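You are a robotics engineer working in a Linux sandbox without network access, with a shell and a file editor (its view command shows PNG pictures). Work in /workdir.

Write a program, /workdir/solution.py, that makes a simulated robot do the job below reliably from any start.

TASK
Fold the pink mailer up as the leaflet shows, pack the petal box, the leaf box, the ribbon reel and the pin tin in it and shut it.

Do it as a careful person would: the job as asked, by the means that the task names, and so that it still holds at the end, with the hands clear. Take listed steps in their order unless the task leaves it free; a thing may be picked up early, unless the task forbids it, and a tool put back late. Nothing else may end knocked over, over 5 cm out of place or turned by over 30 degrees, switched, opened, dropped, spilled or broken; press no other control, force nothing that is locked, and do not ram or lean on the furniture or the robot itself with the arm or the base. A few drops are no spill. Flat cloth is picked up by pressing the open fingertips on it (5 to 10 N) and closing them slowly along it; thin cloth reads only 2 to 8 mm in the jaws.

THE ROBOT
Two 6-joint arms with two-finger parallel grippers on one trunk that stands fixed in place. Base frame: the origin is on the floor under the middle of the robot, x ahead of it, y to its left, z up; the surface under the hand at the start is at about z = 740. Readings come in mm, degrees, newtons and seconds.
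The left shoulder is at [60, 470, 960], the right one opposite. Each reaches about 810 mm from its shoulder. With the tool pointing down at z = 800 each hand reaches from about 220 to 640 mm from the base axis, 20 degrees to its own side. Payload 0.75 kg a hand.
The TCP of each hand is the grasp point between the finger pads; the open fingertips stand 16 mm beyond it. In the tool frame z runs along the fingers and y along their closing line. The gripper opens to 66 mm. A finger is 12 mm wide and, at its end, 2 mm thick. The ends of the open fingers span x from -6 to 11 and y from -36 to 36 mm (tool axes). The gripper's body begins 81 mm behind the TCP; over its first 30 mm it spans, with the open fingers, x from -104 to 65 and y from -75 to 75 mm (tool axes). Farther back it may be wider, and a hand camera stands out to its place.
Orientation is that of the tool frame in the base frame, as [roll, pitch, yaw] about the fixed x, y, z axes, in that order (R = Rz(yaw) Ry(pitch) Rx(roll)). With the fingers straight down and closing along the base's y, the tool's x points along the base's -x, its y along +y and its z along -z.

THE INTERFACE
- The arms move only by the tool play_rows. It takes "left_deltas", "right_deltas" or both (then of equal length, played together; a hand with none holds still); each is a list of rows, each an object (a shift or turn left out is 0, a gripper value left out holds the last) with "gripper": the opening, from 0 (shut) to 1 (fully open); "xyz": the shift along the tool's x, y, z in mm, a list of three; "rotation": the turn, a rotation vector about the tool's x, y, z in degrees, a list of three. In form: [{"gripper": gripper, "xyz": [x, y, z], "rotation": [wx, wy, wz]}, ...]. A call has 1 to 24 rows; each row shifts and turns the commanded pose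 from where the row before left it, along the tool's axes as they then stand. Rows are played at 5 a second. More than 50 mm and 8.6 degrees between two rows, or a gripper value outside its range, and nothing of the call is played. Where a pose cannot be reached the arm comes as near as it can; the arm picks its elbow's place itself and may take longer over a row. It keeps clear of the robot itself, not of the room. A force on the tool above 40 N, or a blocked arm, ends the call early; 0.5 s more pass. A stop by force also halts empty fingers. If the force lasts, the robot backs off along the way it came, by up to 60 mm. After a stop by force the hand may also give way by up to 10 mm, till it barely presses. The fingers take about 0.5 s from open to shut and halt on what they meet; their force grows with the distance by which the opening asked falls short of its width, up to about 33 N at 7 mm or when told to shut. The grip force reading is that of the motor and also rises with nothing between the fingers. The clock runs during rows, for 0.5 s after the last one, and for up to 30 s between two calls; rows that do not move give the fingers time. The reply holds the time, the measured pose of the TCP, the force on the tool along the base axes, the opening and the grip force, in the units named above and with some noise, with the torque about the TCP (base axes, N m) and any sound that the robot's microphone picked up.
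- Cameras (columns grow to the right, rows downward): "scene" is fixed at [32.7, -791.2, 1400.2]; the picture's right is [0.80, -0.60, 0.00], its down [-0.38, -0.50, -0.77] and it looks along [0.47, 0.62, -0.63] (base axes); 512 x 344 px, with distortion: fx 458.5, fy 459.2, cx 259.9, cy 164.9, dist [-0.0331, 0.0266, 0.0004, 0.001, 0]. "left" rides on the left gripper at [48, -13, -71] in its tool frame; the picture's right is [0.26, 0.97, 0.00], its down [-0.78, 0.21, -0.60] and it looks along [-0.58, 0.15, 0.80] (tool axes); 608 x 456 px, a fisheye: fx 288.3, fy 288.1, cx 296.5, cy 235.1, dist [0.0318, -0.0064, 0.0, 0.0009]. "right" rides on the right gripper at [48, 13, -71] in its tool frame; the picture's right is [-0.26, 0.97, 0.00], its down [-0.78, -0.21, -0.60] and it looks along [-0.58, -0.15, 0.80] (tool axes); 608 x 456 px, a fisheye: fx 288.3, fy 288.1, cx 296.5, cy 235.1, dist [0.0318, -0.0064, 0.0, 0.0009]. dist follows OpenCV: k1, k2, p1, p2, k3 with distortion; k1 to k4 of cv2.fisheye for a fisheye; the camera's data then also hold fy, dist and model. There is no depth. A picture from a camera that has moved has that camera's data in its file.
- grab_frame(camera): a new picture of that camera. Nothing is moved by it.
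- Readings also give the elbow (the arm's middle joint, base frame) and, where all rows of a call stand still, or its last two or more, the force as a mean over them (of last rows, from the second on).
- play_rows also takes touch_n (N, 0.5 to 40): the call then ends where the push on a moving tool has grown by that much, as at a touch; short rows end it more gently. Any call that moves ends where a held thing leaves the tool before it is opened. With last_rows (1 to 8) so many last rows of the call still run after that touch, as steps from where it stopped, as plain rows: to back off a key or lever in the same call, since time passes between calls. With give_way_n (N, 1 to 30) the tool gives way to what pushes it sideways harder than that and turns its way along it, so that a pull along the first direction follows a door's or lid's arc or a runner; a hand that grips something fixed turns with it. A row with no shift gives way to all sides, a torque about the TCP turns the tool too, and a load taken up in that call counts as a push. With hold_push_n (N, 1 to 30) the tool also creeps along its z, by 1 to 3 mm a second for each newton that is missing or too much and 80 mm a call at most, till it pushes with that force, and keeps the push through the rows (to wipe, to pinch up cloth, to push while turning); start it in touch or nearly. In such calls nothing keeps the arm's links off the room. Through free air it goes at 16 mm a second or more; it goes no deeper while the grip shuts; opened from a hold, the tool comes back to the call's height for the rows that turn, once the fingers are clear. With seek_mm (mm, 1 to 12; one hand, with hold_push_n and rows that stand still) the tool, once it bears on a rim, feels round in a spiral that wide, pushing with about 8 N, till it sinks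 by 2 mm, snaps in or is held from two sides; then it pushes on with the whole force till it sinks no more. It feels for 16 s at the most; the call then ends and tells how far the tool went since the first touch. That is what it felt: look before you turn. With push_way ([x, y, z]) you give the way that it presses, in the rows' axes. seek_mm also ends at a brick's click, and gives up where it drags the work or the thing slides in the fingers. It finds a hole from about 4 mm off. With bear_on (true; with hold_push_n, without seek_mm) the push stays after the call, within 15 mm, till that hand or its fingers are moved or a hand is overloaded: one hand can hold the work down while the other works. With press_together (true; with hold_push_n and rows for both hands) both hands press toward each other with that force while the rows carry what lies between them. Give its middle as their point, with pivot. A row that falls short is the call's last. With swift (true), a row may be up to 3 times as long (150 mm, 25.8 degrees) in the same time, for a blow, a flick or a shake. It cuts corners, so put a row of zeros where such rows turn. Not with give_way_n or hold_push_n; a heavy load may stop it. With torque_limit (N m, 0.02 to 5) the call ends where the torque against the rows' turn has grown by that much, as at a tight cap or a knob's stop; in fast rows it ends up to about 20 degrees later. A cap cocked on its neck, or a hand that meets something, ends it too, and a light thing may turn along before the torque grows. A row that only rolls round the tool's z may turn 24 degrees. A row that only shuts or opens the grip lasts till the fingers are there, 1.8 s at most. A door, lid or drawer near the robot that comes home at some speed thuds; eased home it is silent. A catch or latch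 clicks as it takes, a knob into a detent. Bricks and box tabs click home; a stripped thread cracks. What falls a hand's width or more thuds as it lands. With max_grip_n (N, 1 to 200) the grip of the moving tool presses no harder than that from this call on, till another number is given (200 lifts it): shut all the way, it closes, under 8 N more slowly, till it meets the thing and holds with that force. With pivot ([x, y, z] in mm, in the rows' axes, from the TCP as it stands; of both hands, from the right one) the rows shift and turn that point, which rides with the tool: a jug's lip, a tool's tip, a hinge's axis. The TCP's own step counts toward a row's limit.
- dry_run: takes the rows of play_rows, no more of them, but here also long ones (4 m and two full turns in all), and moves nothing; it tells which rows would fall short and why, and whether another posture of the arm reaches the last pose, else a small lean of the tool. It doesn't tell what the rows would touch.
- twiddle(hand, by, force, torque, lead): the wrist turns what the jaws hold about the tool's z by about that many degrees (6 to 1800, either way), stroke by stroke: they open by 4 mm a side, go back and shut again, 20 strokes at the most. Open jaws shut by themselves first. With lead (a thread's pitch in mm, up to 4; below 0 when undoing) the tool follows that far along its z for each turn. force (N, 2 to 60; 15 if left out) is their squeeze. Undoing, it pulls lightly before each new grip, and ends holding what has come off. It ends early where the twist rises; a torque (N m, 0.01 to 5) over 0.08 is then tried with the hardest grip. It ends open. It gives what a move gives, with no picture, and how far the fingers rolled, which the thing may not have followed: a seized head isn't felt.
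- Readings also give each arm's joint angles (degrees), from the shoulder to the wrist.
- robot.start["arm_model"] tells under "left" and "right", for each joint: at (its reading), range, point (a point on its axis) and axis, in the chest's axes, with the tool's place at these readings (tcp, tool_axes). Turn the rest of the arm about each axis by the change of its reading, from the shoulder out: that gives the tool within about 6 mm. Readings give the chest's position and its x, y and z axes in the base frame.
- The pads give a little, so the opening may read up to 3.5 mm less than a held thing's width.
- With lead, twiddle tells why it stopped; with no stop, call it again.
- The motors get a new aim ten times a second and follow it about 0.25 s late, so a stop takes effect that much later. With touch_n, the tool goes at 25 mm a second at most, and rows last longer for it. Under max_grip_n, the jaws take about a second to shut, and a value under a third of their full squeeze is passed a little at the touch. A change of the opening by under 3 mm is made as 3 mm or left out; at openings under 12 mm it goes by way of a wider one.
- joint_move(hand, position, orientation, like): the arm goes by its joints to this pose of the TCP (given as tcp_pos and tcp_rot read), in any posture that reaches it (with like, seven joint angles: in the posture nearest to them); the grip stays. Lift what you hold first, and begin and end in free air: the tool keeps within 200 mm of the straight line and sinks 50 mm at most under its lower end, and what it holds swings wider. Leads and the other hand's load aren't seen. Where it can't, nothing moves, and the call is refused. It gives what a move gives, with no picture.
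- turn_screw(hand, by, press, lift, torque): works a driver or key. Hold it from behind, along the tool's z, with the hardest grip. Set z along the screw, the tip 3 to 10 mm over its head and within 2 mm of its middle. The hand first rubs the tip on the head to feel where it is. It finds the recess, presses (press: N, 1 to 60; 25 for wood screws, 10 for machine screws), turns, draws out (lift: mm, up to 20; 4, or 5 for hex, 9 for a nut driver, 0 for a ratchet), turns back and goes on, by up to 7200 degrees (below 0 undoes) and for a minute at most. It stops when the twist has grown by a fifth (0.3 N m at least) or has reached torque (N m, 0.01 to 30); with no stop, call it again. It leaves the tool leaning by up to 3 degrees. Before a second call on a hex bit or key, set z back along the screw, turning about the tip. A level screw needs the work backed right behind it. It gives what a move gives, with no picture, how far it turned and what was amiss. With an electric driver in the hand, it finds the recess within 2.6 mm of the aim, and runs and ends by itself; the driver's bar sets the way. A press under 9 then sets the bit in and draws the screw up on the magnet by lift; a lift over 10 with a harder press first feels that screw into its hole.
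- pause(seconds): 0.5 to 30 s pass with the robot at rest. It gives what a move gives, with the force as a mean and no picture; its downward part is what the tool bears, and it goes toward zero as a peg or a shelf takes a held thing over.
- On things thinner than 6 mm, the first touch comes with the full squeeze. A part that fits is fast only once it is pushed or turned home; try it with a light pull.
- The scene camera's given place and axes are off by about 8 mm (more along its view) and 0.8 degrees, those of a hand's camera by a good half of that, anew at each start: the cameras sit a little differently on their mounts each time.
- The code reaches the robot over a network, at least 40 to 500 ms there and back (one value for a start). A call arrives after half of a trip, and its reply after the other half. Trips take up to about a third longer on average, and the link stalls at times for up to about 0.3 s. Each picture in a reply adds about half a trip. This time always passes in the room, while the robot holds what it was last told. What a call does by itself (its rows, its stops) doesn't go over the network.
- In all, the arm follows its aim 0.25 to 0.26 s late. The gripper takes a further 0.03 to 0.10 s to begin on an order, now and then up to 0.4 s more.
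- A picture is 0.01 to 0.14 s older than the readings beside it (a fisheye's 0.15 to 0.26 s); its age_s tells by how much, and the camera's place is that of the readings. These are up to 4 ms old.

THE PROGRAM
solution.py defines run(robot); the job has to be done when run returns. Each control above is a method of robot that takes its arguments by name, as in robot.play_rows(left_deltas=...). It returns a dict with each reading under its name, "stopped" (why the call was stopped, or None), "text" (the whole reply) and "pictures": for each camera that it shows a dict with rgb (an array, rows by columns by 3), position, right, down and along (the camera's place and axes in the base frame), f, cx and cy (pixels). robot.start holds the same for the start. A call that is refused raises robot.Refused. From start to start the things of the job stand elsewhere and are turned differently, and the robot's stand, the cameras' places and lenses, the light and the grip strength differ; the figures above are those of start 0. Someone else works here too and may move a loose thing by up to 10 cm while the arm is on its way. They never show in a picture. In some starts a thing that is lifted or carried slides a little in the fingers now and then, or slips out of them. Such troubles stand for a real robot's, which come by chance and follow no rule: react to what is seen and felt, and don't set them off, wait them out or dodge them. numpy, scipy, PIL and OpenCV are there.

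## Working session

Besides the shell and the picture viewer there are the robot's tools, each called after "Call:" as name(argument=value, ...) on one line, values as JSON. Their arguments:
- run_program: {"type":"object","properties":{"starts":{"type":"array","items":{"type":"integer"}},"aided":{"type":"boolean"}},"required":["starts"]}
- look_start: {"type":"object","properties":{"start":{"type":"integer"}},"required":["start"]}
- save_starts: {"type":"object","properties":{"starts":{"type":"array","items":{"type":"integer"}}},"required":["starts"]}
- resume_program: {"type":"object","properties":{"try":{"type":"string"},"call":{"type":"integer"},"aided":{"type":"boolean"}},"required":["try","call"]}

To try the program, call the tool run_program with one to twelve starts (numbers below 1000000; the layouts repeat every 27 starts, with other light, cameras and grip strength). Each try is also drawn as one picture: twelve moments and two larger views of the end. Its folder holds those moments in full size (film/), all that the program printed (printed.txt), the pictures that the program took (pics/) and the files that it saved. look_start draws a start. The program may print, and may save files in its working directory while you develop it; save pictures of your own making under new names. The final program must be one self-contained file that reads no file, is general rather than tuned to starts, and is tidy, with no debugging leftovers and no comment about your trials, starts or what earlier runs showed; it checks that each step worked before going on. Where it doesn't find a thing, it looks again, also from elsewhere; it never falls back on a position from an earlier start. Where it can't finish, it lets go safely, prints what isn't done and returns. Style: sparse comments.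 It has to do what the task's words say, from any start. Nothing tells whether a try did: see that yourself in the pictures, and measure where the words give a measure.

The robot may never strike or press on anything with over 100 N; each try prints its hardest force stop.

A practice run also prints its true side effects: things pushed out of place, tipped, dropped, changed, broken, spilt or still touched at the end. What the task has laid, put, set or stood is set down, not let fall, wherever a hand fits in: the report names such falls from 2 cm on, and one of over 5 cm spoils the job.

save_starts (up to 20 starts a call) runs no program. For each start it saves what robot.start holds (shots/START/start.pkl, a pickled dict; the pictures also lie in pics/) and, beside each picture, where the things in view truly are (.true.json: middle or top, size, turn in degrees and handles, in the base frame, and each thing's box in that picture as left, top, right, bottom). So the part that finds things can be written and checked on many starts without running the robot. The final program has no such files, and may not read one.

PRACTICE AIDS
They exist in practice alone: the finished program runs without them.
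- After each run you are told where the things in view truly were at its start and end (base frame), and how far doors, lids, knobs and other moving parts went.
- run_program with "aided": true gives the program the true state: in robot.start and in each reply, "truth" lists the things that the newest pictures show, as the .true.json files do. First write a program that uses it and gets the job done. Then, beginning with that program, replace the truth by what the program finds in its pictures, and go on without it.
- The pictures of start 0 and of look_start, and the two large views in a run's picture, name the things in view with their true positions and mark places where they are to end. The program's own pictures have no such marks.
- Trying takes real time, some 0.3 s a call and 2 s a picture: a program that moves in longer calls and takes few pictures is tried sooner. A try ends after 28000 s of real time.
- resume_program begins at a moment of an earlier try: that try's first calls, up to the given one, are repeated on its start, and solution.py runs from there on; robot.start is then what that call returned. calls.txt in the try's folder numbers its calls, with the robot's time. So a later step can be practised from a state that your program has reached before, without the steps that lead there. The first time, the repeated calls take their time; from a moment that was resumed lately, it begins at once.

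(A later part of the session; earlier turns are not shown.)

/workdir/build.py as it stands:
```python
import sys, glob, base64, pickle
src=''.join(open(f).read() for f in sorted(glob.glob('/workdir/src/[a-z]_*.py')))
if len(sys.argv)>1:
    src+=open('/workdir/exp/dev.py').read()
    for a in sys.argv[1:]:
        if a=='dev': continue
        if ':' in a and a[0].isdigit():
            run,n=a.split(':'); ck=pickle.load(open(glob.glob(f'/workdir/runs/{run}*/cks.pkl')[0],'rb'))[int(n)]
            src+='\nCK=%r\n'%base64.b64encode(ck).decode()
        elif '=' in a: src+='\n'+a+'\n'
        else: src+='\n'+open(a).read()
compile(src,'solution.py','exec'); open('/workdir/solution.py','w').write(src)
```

Call:
resume_program(try="071_start37", call=426, aided=true)

```text
start 37: the program ran to its end; ended at 1463 s after 379 calls; force stops 0; side effects: none; picture: runs/074_start37/film.png
truly, at the start (base frame, mm): pink mailer middle [356.0, -130.0, 741.0], turned -94.0 degrees; petal box middle [360.0, 234.0, 749.0], turned 36.0 degrees; pink mailer inside top [360.0, -130.0, 743.0], turned -94.0 degrees; leaf box middle [579.0, -346.0, 748.0], turned 112.0 degrees; ribbon reel middle [462.0, 271.0, 749.0], turned -68.0 degrees; pin tin middle [452.0, -354.0, 748.0], turned -4.0 degrees; pink mailer right back ear middle [428.0, -244.0, 741.0], turned to 0.0 degrees (shut 90.0, open 0.0); pink mailer right outer wall middle [348.0, -245.0, 741.0], turned to -0.0 degrees (shut 90.0, open 0.0); pink mailer right wall top middle [346.0, -274.0, 741.0], turned to 0.0 degrees (shut 90.0, open 0.0); pink mailer right inner wall middle [344.0, -304.0, 741.0], turned to 0.0 degrees (shut 90.0, open 0.0); pink mailer back wall middle [437.0, -136.0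, 741.0], turned to -0.0 degrees (shut 90.0, open 0.0); pink mailer right front ear middle [269.0, -233.0, 741.0], turned to -0.0 degrees (shut 90.0, open 0.0); pink mailer right lid wing middle [511.0, -237.0, 741.0], turned to 0.0 degrees (shut 90.0, open 0.0); pink mailer front wall middle [276.0, -124.0, 741.0], turned to 0.0 degrees (shut 90.0, open 0.0); pink mailer lid middle [516.0, -141.0, 741.0], turned to -0.0 degrees (shut 90.0, open 0.0); pink mailer left front ear middle [284.0, -16.0, 741.0], turned to -0.0 degrees (shut 90.0, open 0.0)
truly, at the end (base frame, mm): pink mailer inside top [357.0, 2.0, 743.0], turned -102.0 degrees; pink mailer left wall top middle [370.0, 86.0, 795.0], turned to 81.9 degrees (shut 90.0, open 0.0); pink mailer right wall top middle [335.0, -81.0, 795.0], turned to 81.6 degrees (shut 90.0, open 0.0); pink mailer left outer wall middle [371.0, 89.0, 768.0], turned to 89.5 degrees (shut 90.0, open 0.0); pink mailer right outer wall middle [335.0, -84.0, 768.0], turned to 89.5 degrees (shut 90.0, open 0.0); pink mailer left inner wall middle [369.0, 83.0, 769.0], turned to 97.3 degrees (shut 90.0, open 0.0); pink mailer right inner wall middle [336.0, -77.0, 769.0], turned to 97.5 degrees (shut 90.0, open 0.0); pink mailer left lid wing middle [368.0, 74.0, 773.0], turned to 102.0 degrees (shut 90.0, open 0.0); pink mailer right lid wing middle [338.0, -68.0, 773.0], turned to 103.2 degrees (shut 90.0, open 0.0); pink mailer front wall middle [299.0, 14.0, 768.0], turned to 89.2 degrees (shut 90.0, open 0.0); pink mailer lid middle [353.0, 3.0, 792.0], turned to 91.5 degrees (shut 90.0, open 0.0); pink mailer tuck flap middle [302.0, 13.0, 767.0], turned to 88.0 degrees (shut 90.0, open 0.0); pink mailer back wall middle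 [406.0, -8.0, 768.0], turned to 91.0 degrees (shut 90.0, open 0.0)
truly, parts that move: pink mailer right back ear turns from 90 (shut) to 0 (open) degrees: 0 at the start, 0 to 89.5 on the way, 89.5 at the end; pink mailer right outer wall turns from 90 (shut) to 0 (open) degrees: -0 at the start, -0 to 89.5 on the way, 89.5 at the end; pink mailer right wall top turns from 90 (shut) to 0 (open) degrees: 0 at the start, 0 to 81.6 on the way, 81.6 at the end; pink mailer right inner wall turns from 90 (shut) to 0 (open) degrees: 0 at the start, 0 to 97.5 on the way, 97.5 at the end; pink mailer back wall turns from 90 (shut) to 0 (open) degrees: -0 at the start, -0 to 91.4 on the way, 91 at the end; pink mailer right front ear turns from 90 (shut) to 0 (open) degrees: -0 at the start, -0 to 89.5 on the way, 89.5 at the end; pink mailer right lid wing turns from 90 (shut) to 0 (open) degrees: 0 at the start, -0.3 to 172 on the way, 103.2 at the end; pink mailer front wall turns from 90 (shut) to 0 (open) degrees: 0 at the start, 0 to 89.6 on the way, 89.2 at the end
While trying to pack the leaf box: the way into the mailer is not clear.
While trying to pack the ribbon reel: the way into the mailer is not clear.
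DONE
repeats {'pack the leaf box': 2, 'pack the ribbon reel': 2} clicks 4
```

```bash
cd /workdir && python3 build.py && wc solution.py && (python3 -m pyflakes solution.py || true) && grep -n "#" solution.py | head -60 && cp -r src old/src_075 && cp solution.py old/solution_075.py
```

```text
  2419  14773 112228 solution.py
89:# ---------------------------------------------------------------- kinematics
143:# ---------------------------------------------------------------- cameras
185:# ---------------------------------------------------------------- arms
414:                # A stop sets both arms' commands to where the arms are, so they are given their commands anew.
481:# ---------------------------------------------------------------- the mailer
483:# The mailer's frame: origin in the middle of the floor, x to the right, y toward the lid, z up.
576:# ---------------------------------------------------------------- colours and edges in pictures
593:    # In glare the card's red is cut off; its blue still tells it from paper and tin.
672:# ---------------------------------------------------------------- finding the blank, calibrating the arms
787:# ---------------------------------------------------------------- room for the hands
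856:# ---------------------------------------------------------------- following the mailer in pictures
920:    # A rim's corrugation hides the outline that lies close behind it.
1040:# ---------------------------------------------------------------- the table and the things on it
1088:        # The tin's sides mirror what is around it: only its top can be told by colour.
1111:            # In their shade the mailer's inner walls look almost red.
1160:# ---------------------------------------------------------------- moving about and looking
1165:# For the left hand: the fingertips' place from the mailer, the wrist's lean and the side of the camera.
1353:# ---------------------------------------------------------------- folding
1394:# ---------------------------------------------------------------- getting to know the bench
1396:# For the left hand: the fingertips' place, the way they point and the side of the camera.
1482:# ---------------------------------------------------------------- handling the things
1684:# ---------------------------------------------------------------- raising the front and back walls
1882:# ---------------------------------------------------------------- the side walls
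2038:    # A wall that is not locked springs open, and would catch on fingers that are close to it.
2091:# ---------------------------------------------------------------- packing
2170:# ---------------------------------------------------------------- the lid
2402:# ---------------------------------------------------------------- the job
python3.13: No module named pyflakes
```

```bash
cd /workdir && sed -n 1,520p solution.py
```

```text
"""Folds the pink mailer, packs the four things in it and shuts it. Lengths in mm, angles in degrees."""
from functools import partial
from itertools import product

import cv2
import numpy as np
from scipy.ndimage import gaussian_filter1d, map_coordinates
from scipy.optimize import least_squares
from scipy.spatial import ConvexHull
from scipy.spatial.distance import cdist
from scipy.spatial.transform import Rotation

EX, EY, EZ = np.eye(3)
HANDS = ('left', 'right')
SIDE = {'left': 1.0, 'right': -1.0}
TABLE = 740.0


class Failed(Exception):
    pass


def vec(*v):
    return np.array(v, float)


def norm(v):
    return float(np.linalg.norm(v))


def unit(v):
    return np.asarray(v, float) / norm(v)


def sin(a):
    return np.sin(np.radians(a))


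def cos(a):
    return np.cos(np.radians(a))


def wrap(a, period=360):
    return (a + period / 2) % period - period / 2


def heading(v):
    return float(np.degrees(np.arctan2(v[1], v[0])))


def rot_x(a):
    c, s = cos(a), sin(a)
    return np.array([[1, 0, 0], [0, c, -s], [0, s, c]])


def rot_y(a):
    c, s = cos(a), sin(a)
    return np.array([[c, 0, s], [0, 1, 0], [-s, 0, c]])


def rot_z(a):
    c, s = cos(a), sin(a)
    return np.array([[c, -s, 0], [s, c, 0], [0, 0, 1]])


def rot(v):
    return cv2.Rodrigues(np.radians(np.asarray(v, float)))[0]


def rotvec(R):
    return Rotation.from_matrix(R).as_rotvec(degrees=True)


def frame(z, x=None, y=None):
    z = unit(z)
    y = unit(np.cross(z, x)) if y is None else unit(np.cross(z, np.cross(y, z)))
    return np.stack([np.cross(y, z), y, z], 1)


def leaning(lean, camera):
    """The tool pointing down, its wrist leaning by so many degrees toward x and y, its camera toward a side."""
    return frame(rot(vec(-lean[1], lean[0], 0)) @ -EZ, x=vec(*camera, 0))


def blend(a, b, t):
    return a[0] + (b[0] - a[0]) * t, a[1] @ rot(rotvec(a[1].T @ b[1]) * t)


# ---------------------------------------------------------------- kinematics

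UPPER = vec(59.55, 0, 300)
FOREARM, WRIST_TO_TCP = 300.0, 199.7
LOW = vec(-175, -104, 2, -175, -105, -175)
HIGH = vec(175, 70, 178, 175, 126, 175)
TOOL = rot_y(90)


def shoulder(hand):
    return vec(60, 470 * SIDE[hand], 960)


def chain(hand, q):
    m, base = -SIDE[hand], shoulder(hand)
    waist = rot_z(m * q[0])
    elbow = base + waist @ rot_y(q[1]) @ UPPER
    fore = waist @ rot_y(q[1] + q[2] - 90)
    wrist = elbow + fore[:, 0] * FOREARM
    rolled = fore @ rot_x(m * q[3])
    bent = rolled @ rot_y(q[4])
    R = bent @ rot_x(m * q[5]) @ TOOL
    axes = np.array([m * EZ, waist[:, 1], waist[:, 1], m * fore[:, 0], rolled[:, 1], m * bent[:, 0]])
    return wrist + R[:, 2] * WRIST_TO_TCP, R, axes, np.array([base, base, elbow, wrist, wrist, wrist])


def forward(hand, q):
    return chain(hand, q)[:2]


def jacobian(hand, q, point=None):
    p, _, axes, points = chain(hand, q)
    return np.vstack([np.cross(axes, (p if point is None else point) - points).T, axes.T])


def inverse(hand, p, R, near=None):
    m, w = -SIDE[hand], p - R[:, 2] * WRIST_TO_TCP - shoulder(hand)
    upper, lean = norm(UPPER), heading(UPPER[[2, 0]])
    c = (w @ w - upper ** 2 - FOREARM ** 2) / (2 * upper * FOREARM)
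    if abs(c) > 1:
        return None
    bend = np.degrees(np.arccos(c))
    lift = heading([w[2], norm(w[:2])]) - heading([upper + FOREARM * c, FOREARM * sin(bend)]) - lean
    M = (rot_z(heading(w)) @ rot_y(lift + bend + lean - 90)).T @ R @ TOOL.T
    q = vec(m * heading(w), lift, bend + lean, m * heading([-M[2, 0], M[1, 0]]),
            np.degrees(np.arccos(np.clip(M[0, 0], -1, 1))), m * heading([M[0, 2], M[0, 1]]))
    if near is None:
        return q
    both = [q, q * [1, 1, 1, 1, -1, 1] + [0, 0, 0, 180, 0, 180]]
    for s in both:
        s[[3, 5]] = near[[3, 5]] + wrap(s[[3, 5]] - near[[3, 5]])
    return min(both, key=lambda s: np.abs(s - near)[3:].sum())


# ---------------------------------------------------------------- cameras

class Camera:
    def __init__(self, picture):
        self.rgb = np.ascontiguousarray(picture['rgb'][..., :3])
        self.p = np.array(picture['position'], float)
        u, _, v = np.linalg.svd(np.stack([picture['right'], picture['down'], picture['along']], 1))
        self.R = u @ v
        self.f = vec(picture['f'], picture.get('fy', picture['f']))
        self.c = vec(picture['cx'], picture['cy'])
        self.k = np.array(picture.get('dist', [0] * 5), float)
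        self.fisheye = picture.get('model') == 'fisheye'
        self.size = vec(self.rgb.shape[1], self.rgb.shape[0])

    def project(self, points):
        X, k = (points - self.p) @ self.R, self.k
        r = np.hypot(X[..., 0], X[..., 1]) + 1e-9
        if self.fisheye:
            t = np.arctan2(r, X[..., 2])
            u = np.minimum(t * t, 2.5)
            return X[..., :2] * (t * (1 + u * (k[0] + u * (k[1] + u * (k[2] + u * k[3])))) / r)[..., None] * self.f + self.c
        z = np.maximum(X[..., 2], r * 0.7)
        x, y = X[..., 0] / z, X[..., 1] / z
        u = x * x + y * y
        g = 1 + u * (k[0] + u * (k[1] + u * k[4]))
        return np.stack([x * g + 2 * k[2] * x * y + k[3] * (u + 2 * x * x),
                         y * g + k[2] * (u + 2 * y * y) + 2 * k[3] * x * y], -1) * self.f + self.c

    def ray(self, pixels):
        d, k = (np.asarray(pixels, float) - self.c) / self.f, self.k
        t = r = np.linalg.norm(d, axis=-1) + 1e-9
        for _ in range(8):
            u = t * t
            t = r / (1 + u * (k[0] + u * (k[1] + u * (k[2] + u * k[3] if self.fisheye else k[4]))))
        a = t if self.fisheye else np.arctan(t)
        return np.concatenate([d * (np.sin(a) / r)[..., None], np.cos(a)[..., None]], -1) @ self.R.T

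    def on_plane(self, pixels, z):
        d = self.ray(pixels)
        return self.p + d * ((z - self.p[2]) / np.minimum(d[..., 2], -1e-3))[..., None]


# ---------------------------------------------------------------- arms

TIP = vec(3.4, 0, 16)
OPEN = 66.0
STIFFNESS = vec(60, 265, 227, 10, 37, 10.4)


def read_pose(reply, hand):
    return vec(*reply[hand + '_tcp_pos']), Rotation.from_euler('xyz', reply[hand + '_tcp_rot'], degrees=True).as_matrix()


class Droop:
    """Learns how far each joint rests from its command: a constant, gravity, friction and a local remainder."""

    def __init__(self):
        self.x = np.array([[0] * 6, [0, 0.6, 0.4, 0, 0, 0], [0.3, 0.47, 0.33, 0.2, 0.05, 0.2], [0] * 6], float).T
        self.P = np.array([np.diag(vec(0.15, a, 0.15, 0.12) ** 2) for a in (0.01, 0.2, 0.25, 1, 0.6, 1)])

    @staticmethod
    def terms(hand, q, lag):
        p, R = forward(hand, q)
        lever = -jacobian(hand, q, p + R @ vec(-20, 0, -110))[2] / 300
        return np.stack([np.ones(6), lever, -lag, np.ones(6)], 1)

    def forget(self, turn):
        keep = np.exp(-np.abs(turn).max() / 10)
        self.x[:, 3] *= keep
        self.P[:, 3] *= keep
        self.P[:, :, 3] *= keep
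        self.P[:, 3, 3] += (1 - keep ** 2) * 0.12 ** 2

    def learn(self, terms, miss, valid):
        for j in np.flatnonzero(valid & (np.abs(miss) < 1.5)):
            self.P[j, 3, 3] += 0.05 ** 2
            gain = self.P[j] @ terms[j] / (terms[j] @ self.P[j] @ terms[j] + 0.05 ** 2)
            self.x[j] += gain * miss[j]
            self.P[j] -= np.outer(gain, terms[j] @ self.P[j])


class Arm:
    """One arm. Its poses are those of the point between the fingertips, corrected by the calibration."""

    def __init__(self, hand, start):
        self.hand, self.side = hand, SIDE[hand]
        self.offset = np.zeros(6)
        self.adrift = True
        self.read(start)
        camera = Camera(start['pictures'][hand])
        p, R = self.reading
        self.mount = R.T @ (camera.p - p), R.T @ camera.R
        self.droop = Droop()
        self.grip = self.width
        self.anchor(self.reading)

    def read(self, reply):
        self.reading = read_pose(reply, self.hand)
        rough = np.delete(np.array(reply[self.hand + '_joint angles'], float), 2)
        p, R = forward(self.hand, rough)
        J = jacobian(self.hand, rough) * np.r_[[np.pi / 180] * 3, 1, 1, 1][:, None]
        weight = vec(10, 10, 10, 25, 25, 25)
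        miss = np.r_[self.reading[0] - p, rotvec(self.reading[1] @ R.T)]
        A = J * weight[:, None]
        self.q = rough + np.linalg.solve(A.T @ A + np.eye(6) * 25 ** 2, A.T @ (miss * weight))
        self.width = reply[self.hand + '_grip_width']
        self.force = vec(*reply[self.hand + '_ft_force'])

    def anchor(self, pose):
        self.command = pose
        self.aim = self.q.copy()
        self.lag = np.zeros(6)
        self.push = np.zeros(3)
        self.lever = 0.0

    def sag(self, q):
        return (Droop.terms(self.hand, q, self.lag) * self.droop.x).sum(1)

    def learn(self, before):
        miss = self.q - self.aim
        dragged = ((self.q - before) * self.lag > 0.06) | (miss * self.lag < 0)
        self.droop.learn(Droop.terms(self.hand, self.aim, self.lag), miss, dragged & (np.abs(self.lag) > 0.95))

    def pose_at(self, q):
        p, R = forward(self.hand, q + self.offset)
        return p + R @ TIP, R

    def pose(self):
        return self.pose_at(self.q)

    def target(self):
        return self.pose_at(self.aim)

    def joints_for(self, p, R, near=None):
        q = inverse(self.hand, p - R @ TIP, R, None if near is None else near + self.offset)
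        if q is None:
            return None
        q = q - self.offset
        return q if (q > LOW + 3).all() and (q < HIGH - 3).all() and q[2] > 22 else None

    def place_camera(self, camera, q):
        p, R = forward(self.hand, q + self.offset)
        camera.p, camera.R = p + R @ self.mount[0], R @ self.mount[1]
        camera.slip, camera.play = np.zeros(6), vec(1.2, 1.2, 1.2, 0.35, 0.35, 0.35)

    def command_for(self, q, push):
        """The pose to ask for to get to joints q: ahead of them by the joints' friction and by the push wanted."""
        self.lag = np.clip(self.lag + (q - self.aim) / 0.12, -1, 1)
        self.droop.forget(q - self.aim)
        self.aim, self.push = q, push
        p, R = self.pose_at(q)
        torque = jacobian(self.hand, q, p + R[:, 1] * self.lever)[:3].T @ push / 1000
        return forward(self.hand, q - self.sag(q) + np.degrees(torque / STIFFNESS))

    def row(self, pose, grip):
        (p0, R0), (p, R) = self.command, pose
        row = {'xyz': (R0.T @ (p - p0)).tolist(), 'rotation': rotvec(R0.T @ R).tolist()}
        if abs(grip - self.grip) > 0.01:
            row['gripper'] = float(np.clip(grip / OPEN, 0, 1))
        self.command, self.grip = pose, grip
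        return row

    def line(self, poses, speed=100, grip=None, push=None):
        """Steps of 0.2 s along straight lines through the poses."""
        steps, q, a = [], self.aim, self.target()
        for b in poses:
            b = np.asarray(b[0], float), a[1] if b[1] is None else b[1]
            n = max(norm(b[0] - a[0]) / (0.2 * speed), norm(rotvec(a[1].T @ b[1])) / min(6.5, 1.5 + 0.05 * speed))
            n, t = max(1, int(np.ceil(n - 0.01))), 0.0
            while t < 1 - 1e-6:
                dt = min(1 / n, 1 - t)
                while True:
                    new = self.joints_for(*blend(a, b, t + dt), q)
                    if new is None:
                        raise Failed(f'the {self.hand} arm cannot reach {np.round(b[0])}')
                    if np.abs(new - q).max() < 11 or dt < 0.02 / n:
                        break
                    dt /= 2
                q, t = new, t + dt
                steps.append(q)
            a = b
        last = ([self.aim] + steps)[-2]
        if np.abs(q - last).max() > 0.5:
            steps[-1:] = [last + (q - last) * t for t in (0.6, 0.88, 1)]
        return self.dress(steps, grip, push)

    def follow(self, stations, speed=45):
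        """Steps through stations of pose, opening and push, all three changing evenly."""
        steps, (a, grip, push), q = [], (self.target(), self.grip, self.push), self.aim
        for b, new_grip, new_push in stations:
            n = max(1, int(np.ceil(max(norm(b[0] - a[0]) / (0.2 * speed), norm(rotvec(a[1].T @ b[1])) / 4, abs(new_grip - grip) / 8))))
            for t in np.arange(1, n + 1) / n:
                q = self.joints_for(*blend(a, b, t), q)
                if q is None:
                    raise Failed(f'the {self.hand} arm cannot reach {np.round(b[0])}')
                steps.append((q, grip + (new_grip - grip) * t, push + (new_push - push) * t))
            a, grip, push = b, new_grip, new_push
        return steps

    def swing(self, goal, speed=150, grip=None):
        """Steps along a straight line in the joints."""
        path = [self.pose_at(self.aim + (goal - self.aim) * t) for t in np.linspace(0, 1, 13)]
        n = max(max(norm(b[0] - a[0]) / (0.2 * speed), norm(rotvec(a[1].T @ b[1])) / 6.5) for a, b in zip(path, path[1:]))
        n = max(1, int(np.ceil(max(n * 12, np.abs(goal - self.aim).max() / 10))))
        share = np.r_[np.arange(1, n), n - 0.4, n - 0.12, n] / n
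        return self.dress([self.aim + (goal - self.aim) * t for t in share], grip, None)

    def dress(self, steps, grip, push):
        push = self.push if push is None else np.asarray(push, float)
        return [(q, self.grip if grip is None else grip, self.push + (push - self.push) * (i + 1) / len(steps))
                for i, q in enumerate(steps)]

    def stay(self, n=1, grip=None, push=None):
        return self.dress([self.aim] * n, grip, push)


class Body:
    """Both arms and the cameras."""

    def __init__(self, robot):
        self.robot = robot
        self.arms = {hand: Arm(hand, robot.start) for hand in HANDS}
        self.left, self.right = self.arms['left'], self.arms['right']
        self.reply, self.clicks = robot.start, 0

    def take(self, reply):
        self.reply = reply
        self.clicks += str(reply.get('heard', '')).count('click')
        for arm in self.arms.values():
            arm.read(reply)

    def command(self, arm, pose, like):
        angles = Rotation.from_matrix(pose[1]).as_euler('xyz', degrees=True)
        try:
            self.take(self.robot.joint_move(hand=arm.hand, position=pose[0].tolist(), orientation=angles.tolist(),
                                            like=np.insert(like, 2, 0).tolist()))
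        except self.robot.Refused as refusal:
            raise Failed(f'a move was refused: {refusal}') from None
        arm.command = pose

    def resume(self, arm, pose):
        try:
            self.command(arm, pose, arm.q)
        except Failed:
            arm.command, arm.adrift = arm.reading, True

    def jump(self, arm, q):
        self.command(arm, forward(arm.hand, q), q)
        arm.anchor(arm.command)
        arm.adrift = False

    def play(self, plans, rest=0, free=False, **options):
        """Plays the arms' steps together. Free moves, which touch nothing, teach the droop."""
        before, aims = {arm: arm.q for arm in plans}, []
        for i in range(max(len(steps) for steps in plans.values()) + rest):
            steps = {arm: steps[min(i, len(steps) - 1)] for arm, steps in plans.items()}
            aims.append({arm: (arm.command_for(q, push), grip) for arm, (q, grip, push) in steps.items()})
        while aims:
            rows, done = {arm: [] for arm in aims[0]}, []
            for aim in aims:
                legs = {arm: (arm.command, pose) for arm, (pose, _) in aim.items()}
                parts = 1 + int(max(max(norm(b[0] - a[0]) / 49, norm(rotvec(a[1].T @ b[1])) / 8.4) for a, b in legs.values()))
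                if len(done) + parts > 24:
                    break
                done += [done[-1] + 1 if done else 1] * parts
                for arm, (a, b) in legs.items():
                    rows[arm] += [arm.row(blend(a, b, (k + 1) / parts), aim[arm][1]) for k in range(parts)]
            idle = [arm for arm in self.arms.values() if arm not in plans]
            self.take(self.robot.play_rows(**{arm.hand + '_deltas': r for arm, r in rows.items()}, **options))
            stop = self.reply['stopped'] or ''
            if 'left the tool' in stop:
                # A stop sets both arms' commands to where the arms are, so they are given their commands anew.
                aims = aims[done[int(stop.split()[3]) - 1] - 1:]
                aims = [{**{arm: (arm.command, arm.grip) for arm in idle}, **aim} for aim in aims]
                for arm in idle:
                    self.resume(arm, arm.reading)
                for arm in plans:
                    self.resume(arm, aims[0][arm][0])
                    arm.grip = -1.0
                aims = aims[1:] or aims
            elif stop or any('out of reach' in key for key in self.reply):
                for arm in self.arms.values() if stop else plans:
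                    arm.anchor(arm.reading)
                    arm.adrift = True
                raise Failed(f'a move ended early: {stop or "out of reach"}')
            else:
                aims = aims[done[-1]:]
        for arm in plans if free else ():
            if not arm.adrift and norm(arm.force) < 18:
                arm.learn(before[arm])

    def move(self, arm, p, R=None, speed=100, grip=None, push=None, **options):
        self.play({arm: arm.line([(p, R)], speed, grip, push)}, **options)

    def stay(self, arm, rows, grip=None, push=None, **options):
        self.play({arm: arm.stay(rows, grip, push)}, **options)

    def pause(self, seconds):
        self.take(self.robot.pause(seconds=seconds))

    def settle(self, *arms, within=1.2, tries=4):
        """Works off what the joints' friction has left of the way to the target."""
        for _ in range(tries):
            plans = {}
            for arm in arms:
                if norm(arm.pose()[0] - arm.target()[0]) < within or norm(arm.force) > 18:
                    continue
                miss = arm.aim - arm.q
                lever = np.linalg.norm(jacobian(arm.hand, arm.q)[:3], axis=0) * np.pi / 180
                off = np.abs(miss) * np.maximum(lever, 1) > 0.4 * within
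                arm.lag = np.where(off, np.sign(miss), arm.lag)
                plans[arm] = arm.stay(1)
            if not plans:
                break
            self.play(plans, free=True)

    def insist(self, *arms, within=1.5, most=7, tries=2):
        """Pushes harder, within a limit, where a load keeps the fingertips from their target."""
        for _ in range(tries):
            plans = {}
            for arm in arms:
                miss = arm.target()[0] - arm.pose()[0]
                if norm(miss) > within:
                    J = jacobian(arm.hand, arm.aim, arm.target()[0])[:3]
                    push = arm.push + 0.7 * np.linalg.solve(J @ (J / STIFFNESS).T / 1000 + 0.3 * np.eye(3), miss)
                    plans[arm] = arm.stay(2, push=push * min(1, most / norm(push)))
            if not plans:
                break
            self.play(plans)

    def picture(self, name):
        camera = Camera(self.robot.grab_frame(camera=name)['pictures'][name])
        if name in self.arms:
            camera.arm, camera.q = self.arms[name], self.arms[name].q.copy()
            camera.arm.place_camera(camera, camera.q)
        return camera


# ---------------------------------------------------------------- the mailer

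# The mailer's frame: origin in the middle of the floor, x to the right, y toward the lid, z up.
POSE = ('x', 'y', 'yaw')
CARD = 2.8
HALF_L, HALF_W, EAR_X, WALL_H, LID_L, WING_X = 88.3, 54.5, 85.0, 52.8, 105.4, 77.3


def mirrored(points):
    return [(-x, y) for x, y in reversed(points)]


def make_panels():
    """Name: parent, a point and the axis of its crease, outline on the flat blank, cut edges."""
    notch = [(10.3 * cos(a), -107.7 + 10.3 * sin(a)) for a in (180, 135, 90, 45, 0)]
    flap = [(72.6, 212.7), (72.6, 240), (70.1, 249), (63, 256.9), (52, 260.5)]
    slots = [edge for x in (-81.8, 81.8) for y in (-28.6, 28.6) for edge in (
        [(x - 2.2, y - 10.5), (x - 2.2, y + 10.5)], [(x + 2.2, y + 10.5), (x + 2.2, y - 10.5)],
        [(x + 1.5, y - 11.4), (x - 1.5, y - 11.4)], [(x - 1.5, y + 11.4), (x + 1.5, y + 11.4)])]
    rim = [(-85, -107.7)] + notch + [(85, -107.7)]
    panels = {
        'floor': (None, None, None, [(-88.3, -54.5), (88.3, -54.5), (88.3, 54.5), (-88.3, 54.5)], slots),
        'front': ('floor', (0, -54.5), -EX, rim + [(85, -54.5), (-85, -54.5)], [rim]),
        'back': ('floor', (0, 54.5), EX, [(-85, 54.5), (85, 54.5), (85, 107.3), (-85, 107.3)], []),
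        'lid': ('back', (0, 107.3), EX, [(-77.3, 107.3), (77.3, 107.3), (77.3, 212.7), (-77.3, 212.7)], []),
        'flap': ('lid', (0, 212.7), EX, flap + mirrored(flap), [flap + mirrored(flap)])}
    ear = [(85, 58), (131, 58), (135.5, 62), (135.5, 89.5), (110, 104), (85, 105.4)]
    front_ear = [(x, -y) for x, y in reversed(ear)]
    wing = [(77.3, 108.5), (84, 111), (91.6, 115), (100.1, 122.4), (110, 135), (121, 154), (121.1, 191.5), (77.3, 206.7)]
    outer = [(88.3, -56), (141.4, -56), (141.4, 56), (88.3, 56)]
    inner = [(148.1, -51.7), (199.4, -48.9), (199.4, 48.9), (148.1, 51.7)]
    for name, parent, x, outline, cuts in (
            ('front ear', 'front', 85, front_ear, [front_ear]),
            ('back ear', 'back', 85, ear, [ear]),
            ('wing', 'lid', 77.3, wing, [wing[1:]]),
            ('outer', 'floor', 88.3, outer, [outer[:2], outer[2:]]),
            ('top', 'outer', 141.4, [(141.4, -52), (148.1, -51.7), (148.1, 51.7), (141.4, 52)], []),
            ('inner', 'top', 148.1, inner, [inner[:2] + [(199.4, -41)], [(199.4, -15), (199.4, 15)], [(199.4, 41)] + inner[2:]])):
        own = parent in ('outer', 'top')
        panels['right ' + name] = ('right ' * own + parent, (x, 0), -EY, outline, cuts)
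```

```bash
cd /workdir && python3 build.py && cmp solution.py old/solution_075.py && tail -22 solution.py && ls runs | tail -3
```

```text
        ('tuck in the flap', lambda: state['lid'] > 74, partial(tuck, bench), 'lid', 'flap'),
        ('press the lid shut', lambda: state['lid'] > 87.5, partial(press_lid, bench, left), 'lid'))


# ---------------------------------------------------------------- the job

STAGES = survey, clear_table, raise_walls, build_sides, pack, shut_lid


def withdraw(bench):
    if bench.table:
        bench.back_off()


def run(robot):
    bench = Bench(robot)
    for stages in (STAGES, [withdraw]):
        try:
            for stage in stages:
                stage(bench)
        except (Failed, robot.Refused) as failure:
            print(f'Not done: {failure}.')
072_start37
073_start37
074_start37
```

Call:
run_program(starts=[42,44,47,50,51,52,54,64,67,80,91,94], aided=false)

```text
start 42: the program ran to its end; ended at 1206 s after 651 calls; force stops 0; side effects: none; picture: runs/075_start42/film.png
truly, at the start (base frame, mm): pink mailer middle [304.0, -33.0, 741.0], turned -86.0 degrees; petal box middle [293.0, 276.0, 749.0], turned -67.0 degrees; pink mailer inside top [308.0, -33.0, 743.0], turned -86.0 degrees; leaf box middle [377.0, -339.0, 748.0], turned -178.0 degrees; ribbon reel middle [421.0, 385.0, 749.0], turned 13.0 degrees; pin tin middle [266.0, -319.0, 748.0], turned 66.0 degrees; pink mailer left wall top middle [295.0, 111.0, 741.0], turned to 0.0 degrees (shut 90.0, open 0.0); pink mailer left outer wall middle [297.0, 81.0, 741.0], turned to -0.0 degrees (shut 90.0, open 0.0); pink mailer left back ear middle [377.0, 80.0, 741.0], turned to 0.0 degrees (shut 90.0, open 0.0); pink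 mailer left inner wall middle [293.0, 140.0, 741.0], turned to 0.0 degrees (shut 90.0, open 0.0); pink mailer left front ear middle [218.0, 70.0, 741.0], turned to -0.0 degrees (shut 90.0, open 0.0); pink mailer left lid wing middle [459.0, 73.0, 741.0], turned to 0.0 degrees (shut 90.0, open 0.0); pink mailer back wall middle [385.0, -28.0, 741.0], turned to -0.0 degrees (shut 90.0, open 0.0); pink mailer right outer wall middle [311.0, -148.0, 741.0], turned to -0.0 degrees (shut 90.0, open 0.0); pink mailer right wall top middle [313.0, -178.0, 741.0], turned to 0.0 degrees (shut 90.0, open 0.0); pink mailer right back ear middle [390.0, -137.0, 741.0], turned to 0.0 degrees (shut 90.0, open 0.0)
truly, at the end (base frame, mm): pink mailer middle [346.0, 4.0, 741.0], turned -100.0 degrees; pink mailer inside top [350.0, 3.0, 743.0], turned -100.0 degrees; pink mailer left wall top middle [361.0, 87.0, 795.0], turned to 82.0 degrees (shut 90.0, open 0.0); pink mailer right wall top middle [330.0, -80.0, 795.0], turned to 83.2 degrees (shut 90.0, open 0.0); pink mailer left outer wall middle [362.0, 91.0, 768.0], turned to 89.5 degrees (shut 90.0, open 0.0); pink mailer right outer wall middle [330.0, -83.0, 768.0], turned to 89.5 degrees (shut 90.0, open 0.0); pink mailer right inner wall middle [331.0, -76.0, 769.0], turned to 96.0 degrees (shut 90.0, open 0.0); pink mailer right lid wing middle [333.0, -68.0, 773.0], turned to 103.2 degrees (shut 90.0, open 0.0); pink mailer lid middle [346.0, 3.0, 792.0], turned to 91.5 degrees (shut 90.0, open 0.0); pink mailer front wall middle [292.0, 13.0, 768.0], turned to 89.2 degrees (shut 90.0, open 0.0); pink mailer tuck flap middle [295.0, 13.0, 767.0], turned to 88.0 degrees (shut 90.0, open 0.0); pink mailer back wall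 middle [399.0, -6.0, 768.0], turned to 91.0 degrees (shut 90.0, open 0.0)
truly, parts that move: pink mailer left wall top turns from 90 (shut) to 0 (open) degrees: 0 at the start, 0 to 94.3 on the way, 82 at the end; pink mailer left outer wall turns from 90 (shut) to 0 (open) degrees: -0 at the start, -0 to 90.9 on the way, 89.5 at the end; pink mailer left back ear turns from 90 (shut) to 0 (open) degrees: 0 at the start, -21.2 to 172 on the way, 89.5 at the end; pink mailer left inner wall turns from 90 (shut) to 0 (open) degrees: 0 at the start, 0 to 110.6 on the way, 97.2 at the end; pink mailer left front ear turns from 90 (shut) to 0 (open) degrees: -0 at the start, -49.2 to 172 on the way, 89.5 at the end; pink mailer left lid wing turns from 90 (shut) to 0 (open) degrees: 0 at the start, -0.3 to 172 on the way, 102.2 at the end; pink mailer back wall turns from 90 (shut) to 0 (open) degrees: -0 at the start, -0 to 151.3 on the way, 91 at the end; pink mailer right outer wall turns from 90 (shut) to 0 (open) degrees: -0 at the start, -0 to 90.9 on the way, 89.5 at the end

start 44: the program ran to its end; ended at 1347 s after 705 calls; force stops 0; side effects: none; picture: runs/075_start44/film.png
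truly, at the start (base frame, mm): pink mailer middle [313.0, 48.0, 741.0], turned -88.0 degrees; petal box middle [377.0, 341.0, 749.0], turned -130.0 degrees; pink mailer inside top [317.0, 48.0, 743.0], turned -88.0 degrees; leaf box middle [284.0, -254.0, 748.0], turned -111.0 degrees; ribbon reel middle [543.0, 245.0, 749.0], turned -92.0 degrees; pin tin middle [466.0, -199.0, 748.0], turned -123.0 degrees; pink mailer left back ear middle [389.0, 160.0, 741.0], turned to 0.0 degrees (shut 90.0, open 0.0); pink mailer left wall top middle [308.0, 193.0, 741.0], turned to 0.0 degrees (shut 90.0, open 0.0); pink mailer left lid wing middle [471.0, 150.0, 741.0], turned to 0.0 degrees (shut 90.0, open 0.0); pink mailer left outer wall middle [309.0, 163.0, 741.0], turned to -0.0 degrees (shut 90.0, open 0.0); pink mailer left inner wall middle [307.0, 222.0, 741.0], turned to 0.0 degrees (shut 90.0, open 0.0); pink mailer back wall middle [394.0, 51.0, 741.0], turned to -0.0 degrees (shut 90.0, open 0.0); pink mailer lid middle [473.0, 54.0, 741.0], turned to -0.0 degrees (shut 90.0, open 0.0); pink mailer left front ear middle [230.0, 154.0, 741.0], turned to -0.0 degrees (shut 90.0, open 0.0); pink mailer right outer wall middle [317.0, -67.0, 741.0], turned to -0.0 degrees (shut 90.0, open 0.0); pink mailer right front ear middle [237.0, -63.0, 741.0], turned to -0.0 degrees (shut 90.0, open 0.0)
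truly, at the end (base frame, mm): pink mailer middle [342.0, 11.0, 741.0], turned -99.0 degrees; pink mailer inside top [346.0, 11.0, 743.0], turned -99.0 degrees; pink mailer left wall top middle [355.0, 95.0, 795.0], turned to 83.5 degrees (shut 90.0, open 0.0); pink mailer left outer wall middle [356.0, 99.0, 768.0], turned to 89.5 degrees (shut 90.0, open 0.0); pink mailer right wall top middle [329.0, -73.0, 795.0], turned to 81.8 degrees (shut 90.0, open 0.0); pink mailer left inner wall middle [354.0, 92.0, 769.0], turned to 95.7 degrees (shut 90.0, open 0.0); pink mailer right outer wall middle [328.0, -76.0, 768.0], turned to 89.5 degrees (shut 90.0, open 0.0); pink mailer right inner wall middle [329.0, -69.0, 769.0], turned to 97.3 degrees (shut 90.0, open 0.0); pink mailer right lid wing middle [331.0, -61.0, 773.0], turned to 103.2 degrees (shut 90.0, open 0.0); pink mailer lid middle [342.0, 11.0, 792.0], turned to 91.5 degrees (shut 90.0, open 0.0); pink mailer front wall middle [288.0, 20.0, 768.0], turned to 89.2 degrees (shut 90.0, open 0.0); pink mailer tuck flap middle [291.0, 19.0, 767.0], turned to 88.0 degrees (shut 90.0, open 0.0); pink mailer back wall middle [395.0, 3.0, 768.0], turned to 91.0 degrees (shut 90.0, open 0.0)
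truly, parts that move: pink mailer left back ear turns from 90 (shut) to 0 (open) degrees: 0 at the start, -21 to 172 on the way, 89.5 at the end; pink mailer left wall top turns from 90 (shut) to 0 (open) degrees: 0 at the start, 0 to 97.7 on the way, 83.5 at the end; pink mailer left lid wing turns from 90 (shut) to 0 (open) degrees: 0 at the start, -0.5 to 172 on the way, 102.2 at the end; pink mailer left outer wall turns from 90 (shut) to 0 (open) degrees: -0 at the start, -0 to 90.9 on the way, 89.5 at the end; pink mailer left inner wall turns from 90 (shut) to 0 (open) degrees: 0 at the start, 0 to 102.8 on the way, 95.7 at the end; pink mailer back wall turns from 90 (shut) to 0 (open) degrees: -0 at the start, -0 to 151.1 on the way, 91 at the end; pink mailer lid turns from 90 (shut) to 0 (open) degrees: -0 at the start, -101 to 91.5 on the way, 91.5 at the end; pink mailer left front ear turns from 90 (shut) to 0 (open) degrees: -0 at the start, -40.9 to 172 on the way, 89.5 at the end

start 47: the program ran to its end; ended at 1283 s after 686 calls; force stops 0; side effects: none; picture: runs/075_start47/film.png
truly, at the start (base frame, mm): pink mailer middle [371.0, -45.0, 741.0], turned 39.0 degrees; petal box middle [433.0, 196.0, 749.0], turned -58.0 degrees; pink mailer inside top [369.0, -42.0, 743.0], turned 39.0 degrees; leaf box middle [450.0, -308.0, 748.0], turned 148.0 degrees; ribbon reel middle [389.0, 376.0, 749.0], turned 19.0 degrees; pin tin middle [341.0, -269.0, 748.0], turned 115.0 degrees; pink mailer left front ear middle [338.0, -176.0, 741.0], turned to -0.0 degrees (shut 90.0, open 0.0); pink mailer left outer wall middle [283.0, -118.0, 741.0], turned to -0.0 degrees (shut 90.0, open 0.0); pink mailer left wall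 top middle [260.0, -137.0, 741.0], turned to 0.0 degrees (shut 90.0, open 0.0); pink mailer left inner wall middle [237.0, -156.0, 741.0], turned to 0.0 degrees (shut 90.0, open 0.0); pink mailer front wall middle [423.0, -108.0, 741.0], turned to 0.0 degrees (shut 90.0, open 0.0); pink mailer left back ear middle [237.0, -53.0, 741.0], turned to 0.0 degrees (shut 90.0, open 0.0); pink mailer lid middle [270.0, 79.0, 741.0], turned to -0.0 degrees (shut 90.0, open 0.0); pink mailer back wall middle [320.0, 17.0, 741.0], turned to -0.0 degrees (shut 90.0, open 0.0); pink mailer tuck flap middle [222.0, 137.0, 741.0], turned to -0.0 degrees (shut 90.0, open 0.0); pink mailer right lid wing middle [343.0, 141.0, 741.0], turned to 0.0 degrees (shut 90.0, open 0.0)
truly, at the end (base frame, mm): pink mailer middle [352.0, 9.0, 741.0], turned -102.0 degrees; pink mailer inside top [356.0, 9.0, 743.0], turned -102.0 degrees; pink mailer left wall top middle [370.0, 93.0, 795.0], turned to 82.9 degrees (shut 90.0, open 0.0); pink mailer left outer wall middle [370.0, 96.0, 768.0], turned to 89.5 degrees (shut 90.0, open 0.0); pink mailer right wall top middle [335.0, -74.0, 795.0], turned to 84.4 degrees (shut 90.0, open 0.0); pink mailer left inner wall middle [369.0, 89.0, 769.0], turned to 96.3 degrees (shut 90.0, open 0.0); pink mailer right outer wall middle [335.0, -77.0, 768.0], turned to 89.5 degrees (shut 90.0, open 0.0); pink mailer right inner wall middle [336.0, -70.0, 769.0], turned to 94.8 degrees (shut 90.0, open 0.0); pink mailer right lid wing middle [338.0, -62.0, 773.0], turned to 103.3 degrees (shut 90.0, open 0.0); pink mailer lid middle [353.0, 9.0, 792.0], turned to 91.5 degrees (shut 90.0, open 0.0); pink mailer front wall middle [299.0, 20.0, 768.0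], turned to 89.2 degrees (shut 90.0, open 0.0); pink mailer back wall middle [405.0, -2.0, 768.0], turned to 91.0 degrees (shut 90.0, open 0.0)
truly, parts that move: pink mailer left front ear turns from 90 (shut) to 0 (open) degrees: -0 at the start, -42.2 to 172 on the way, 89.5 at the end; pink mailer left outer wall turns from 90 (shut) to 0 (open) degrees: -0 at the start, -0 to 90.8 on the way, 89.5 at the end; pink mailer left wall top turns from 90 (shut) to 0 (open) degrees: 0 at the start, 0 to 98.7 on the way, 82.9 at the end; pink mailer left inner wall turns from 90 (shut) to 0 (open) degrees: 0 at the start, 0 to 109.8 on the way, 96.3 at the end; pink mailer front wall turns from 90 (shut) to 0 (open) degrees: 0 at the start, 0 to 150.1 on the way, 89.2 at the end; pink mailer left back ear turns from 90 (shut) to 0 (open) degrees: 0 at the start, -38 to 172 on the way, 89.5 at the end; pink mailer lid turns from 90 (shut) to 0 (open) degrees: -0 at the start, -103.7 to 91.5 on the way, 91.5 at the end; pink mailer back wall turns from 90 (shut) to 0 (open) degrees: -0 at the start, -0 to 157.3 on the way, 91 at the end

start 50: the program ran to its end; ended at 1479 s after 672 calls; force stops 0; side effects: none; picture: runs/075_start50/film.png
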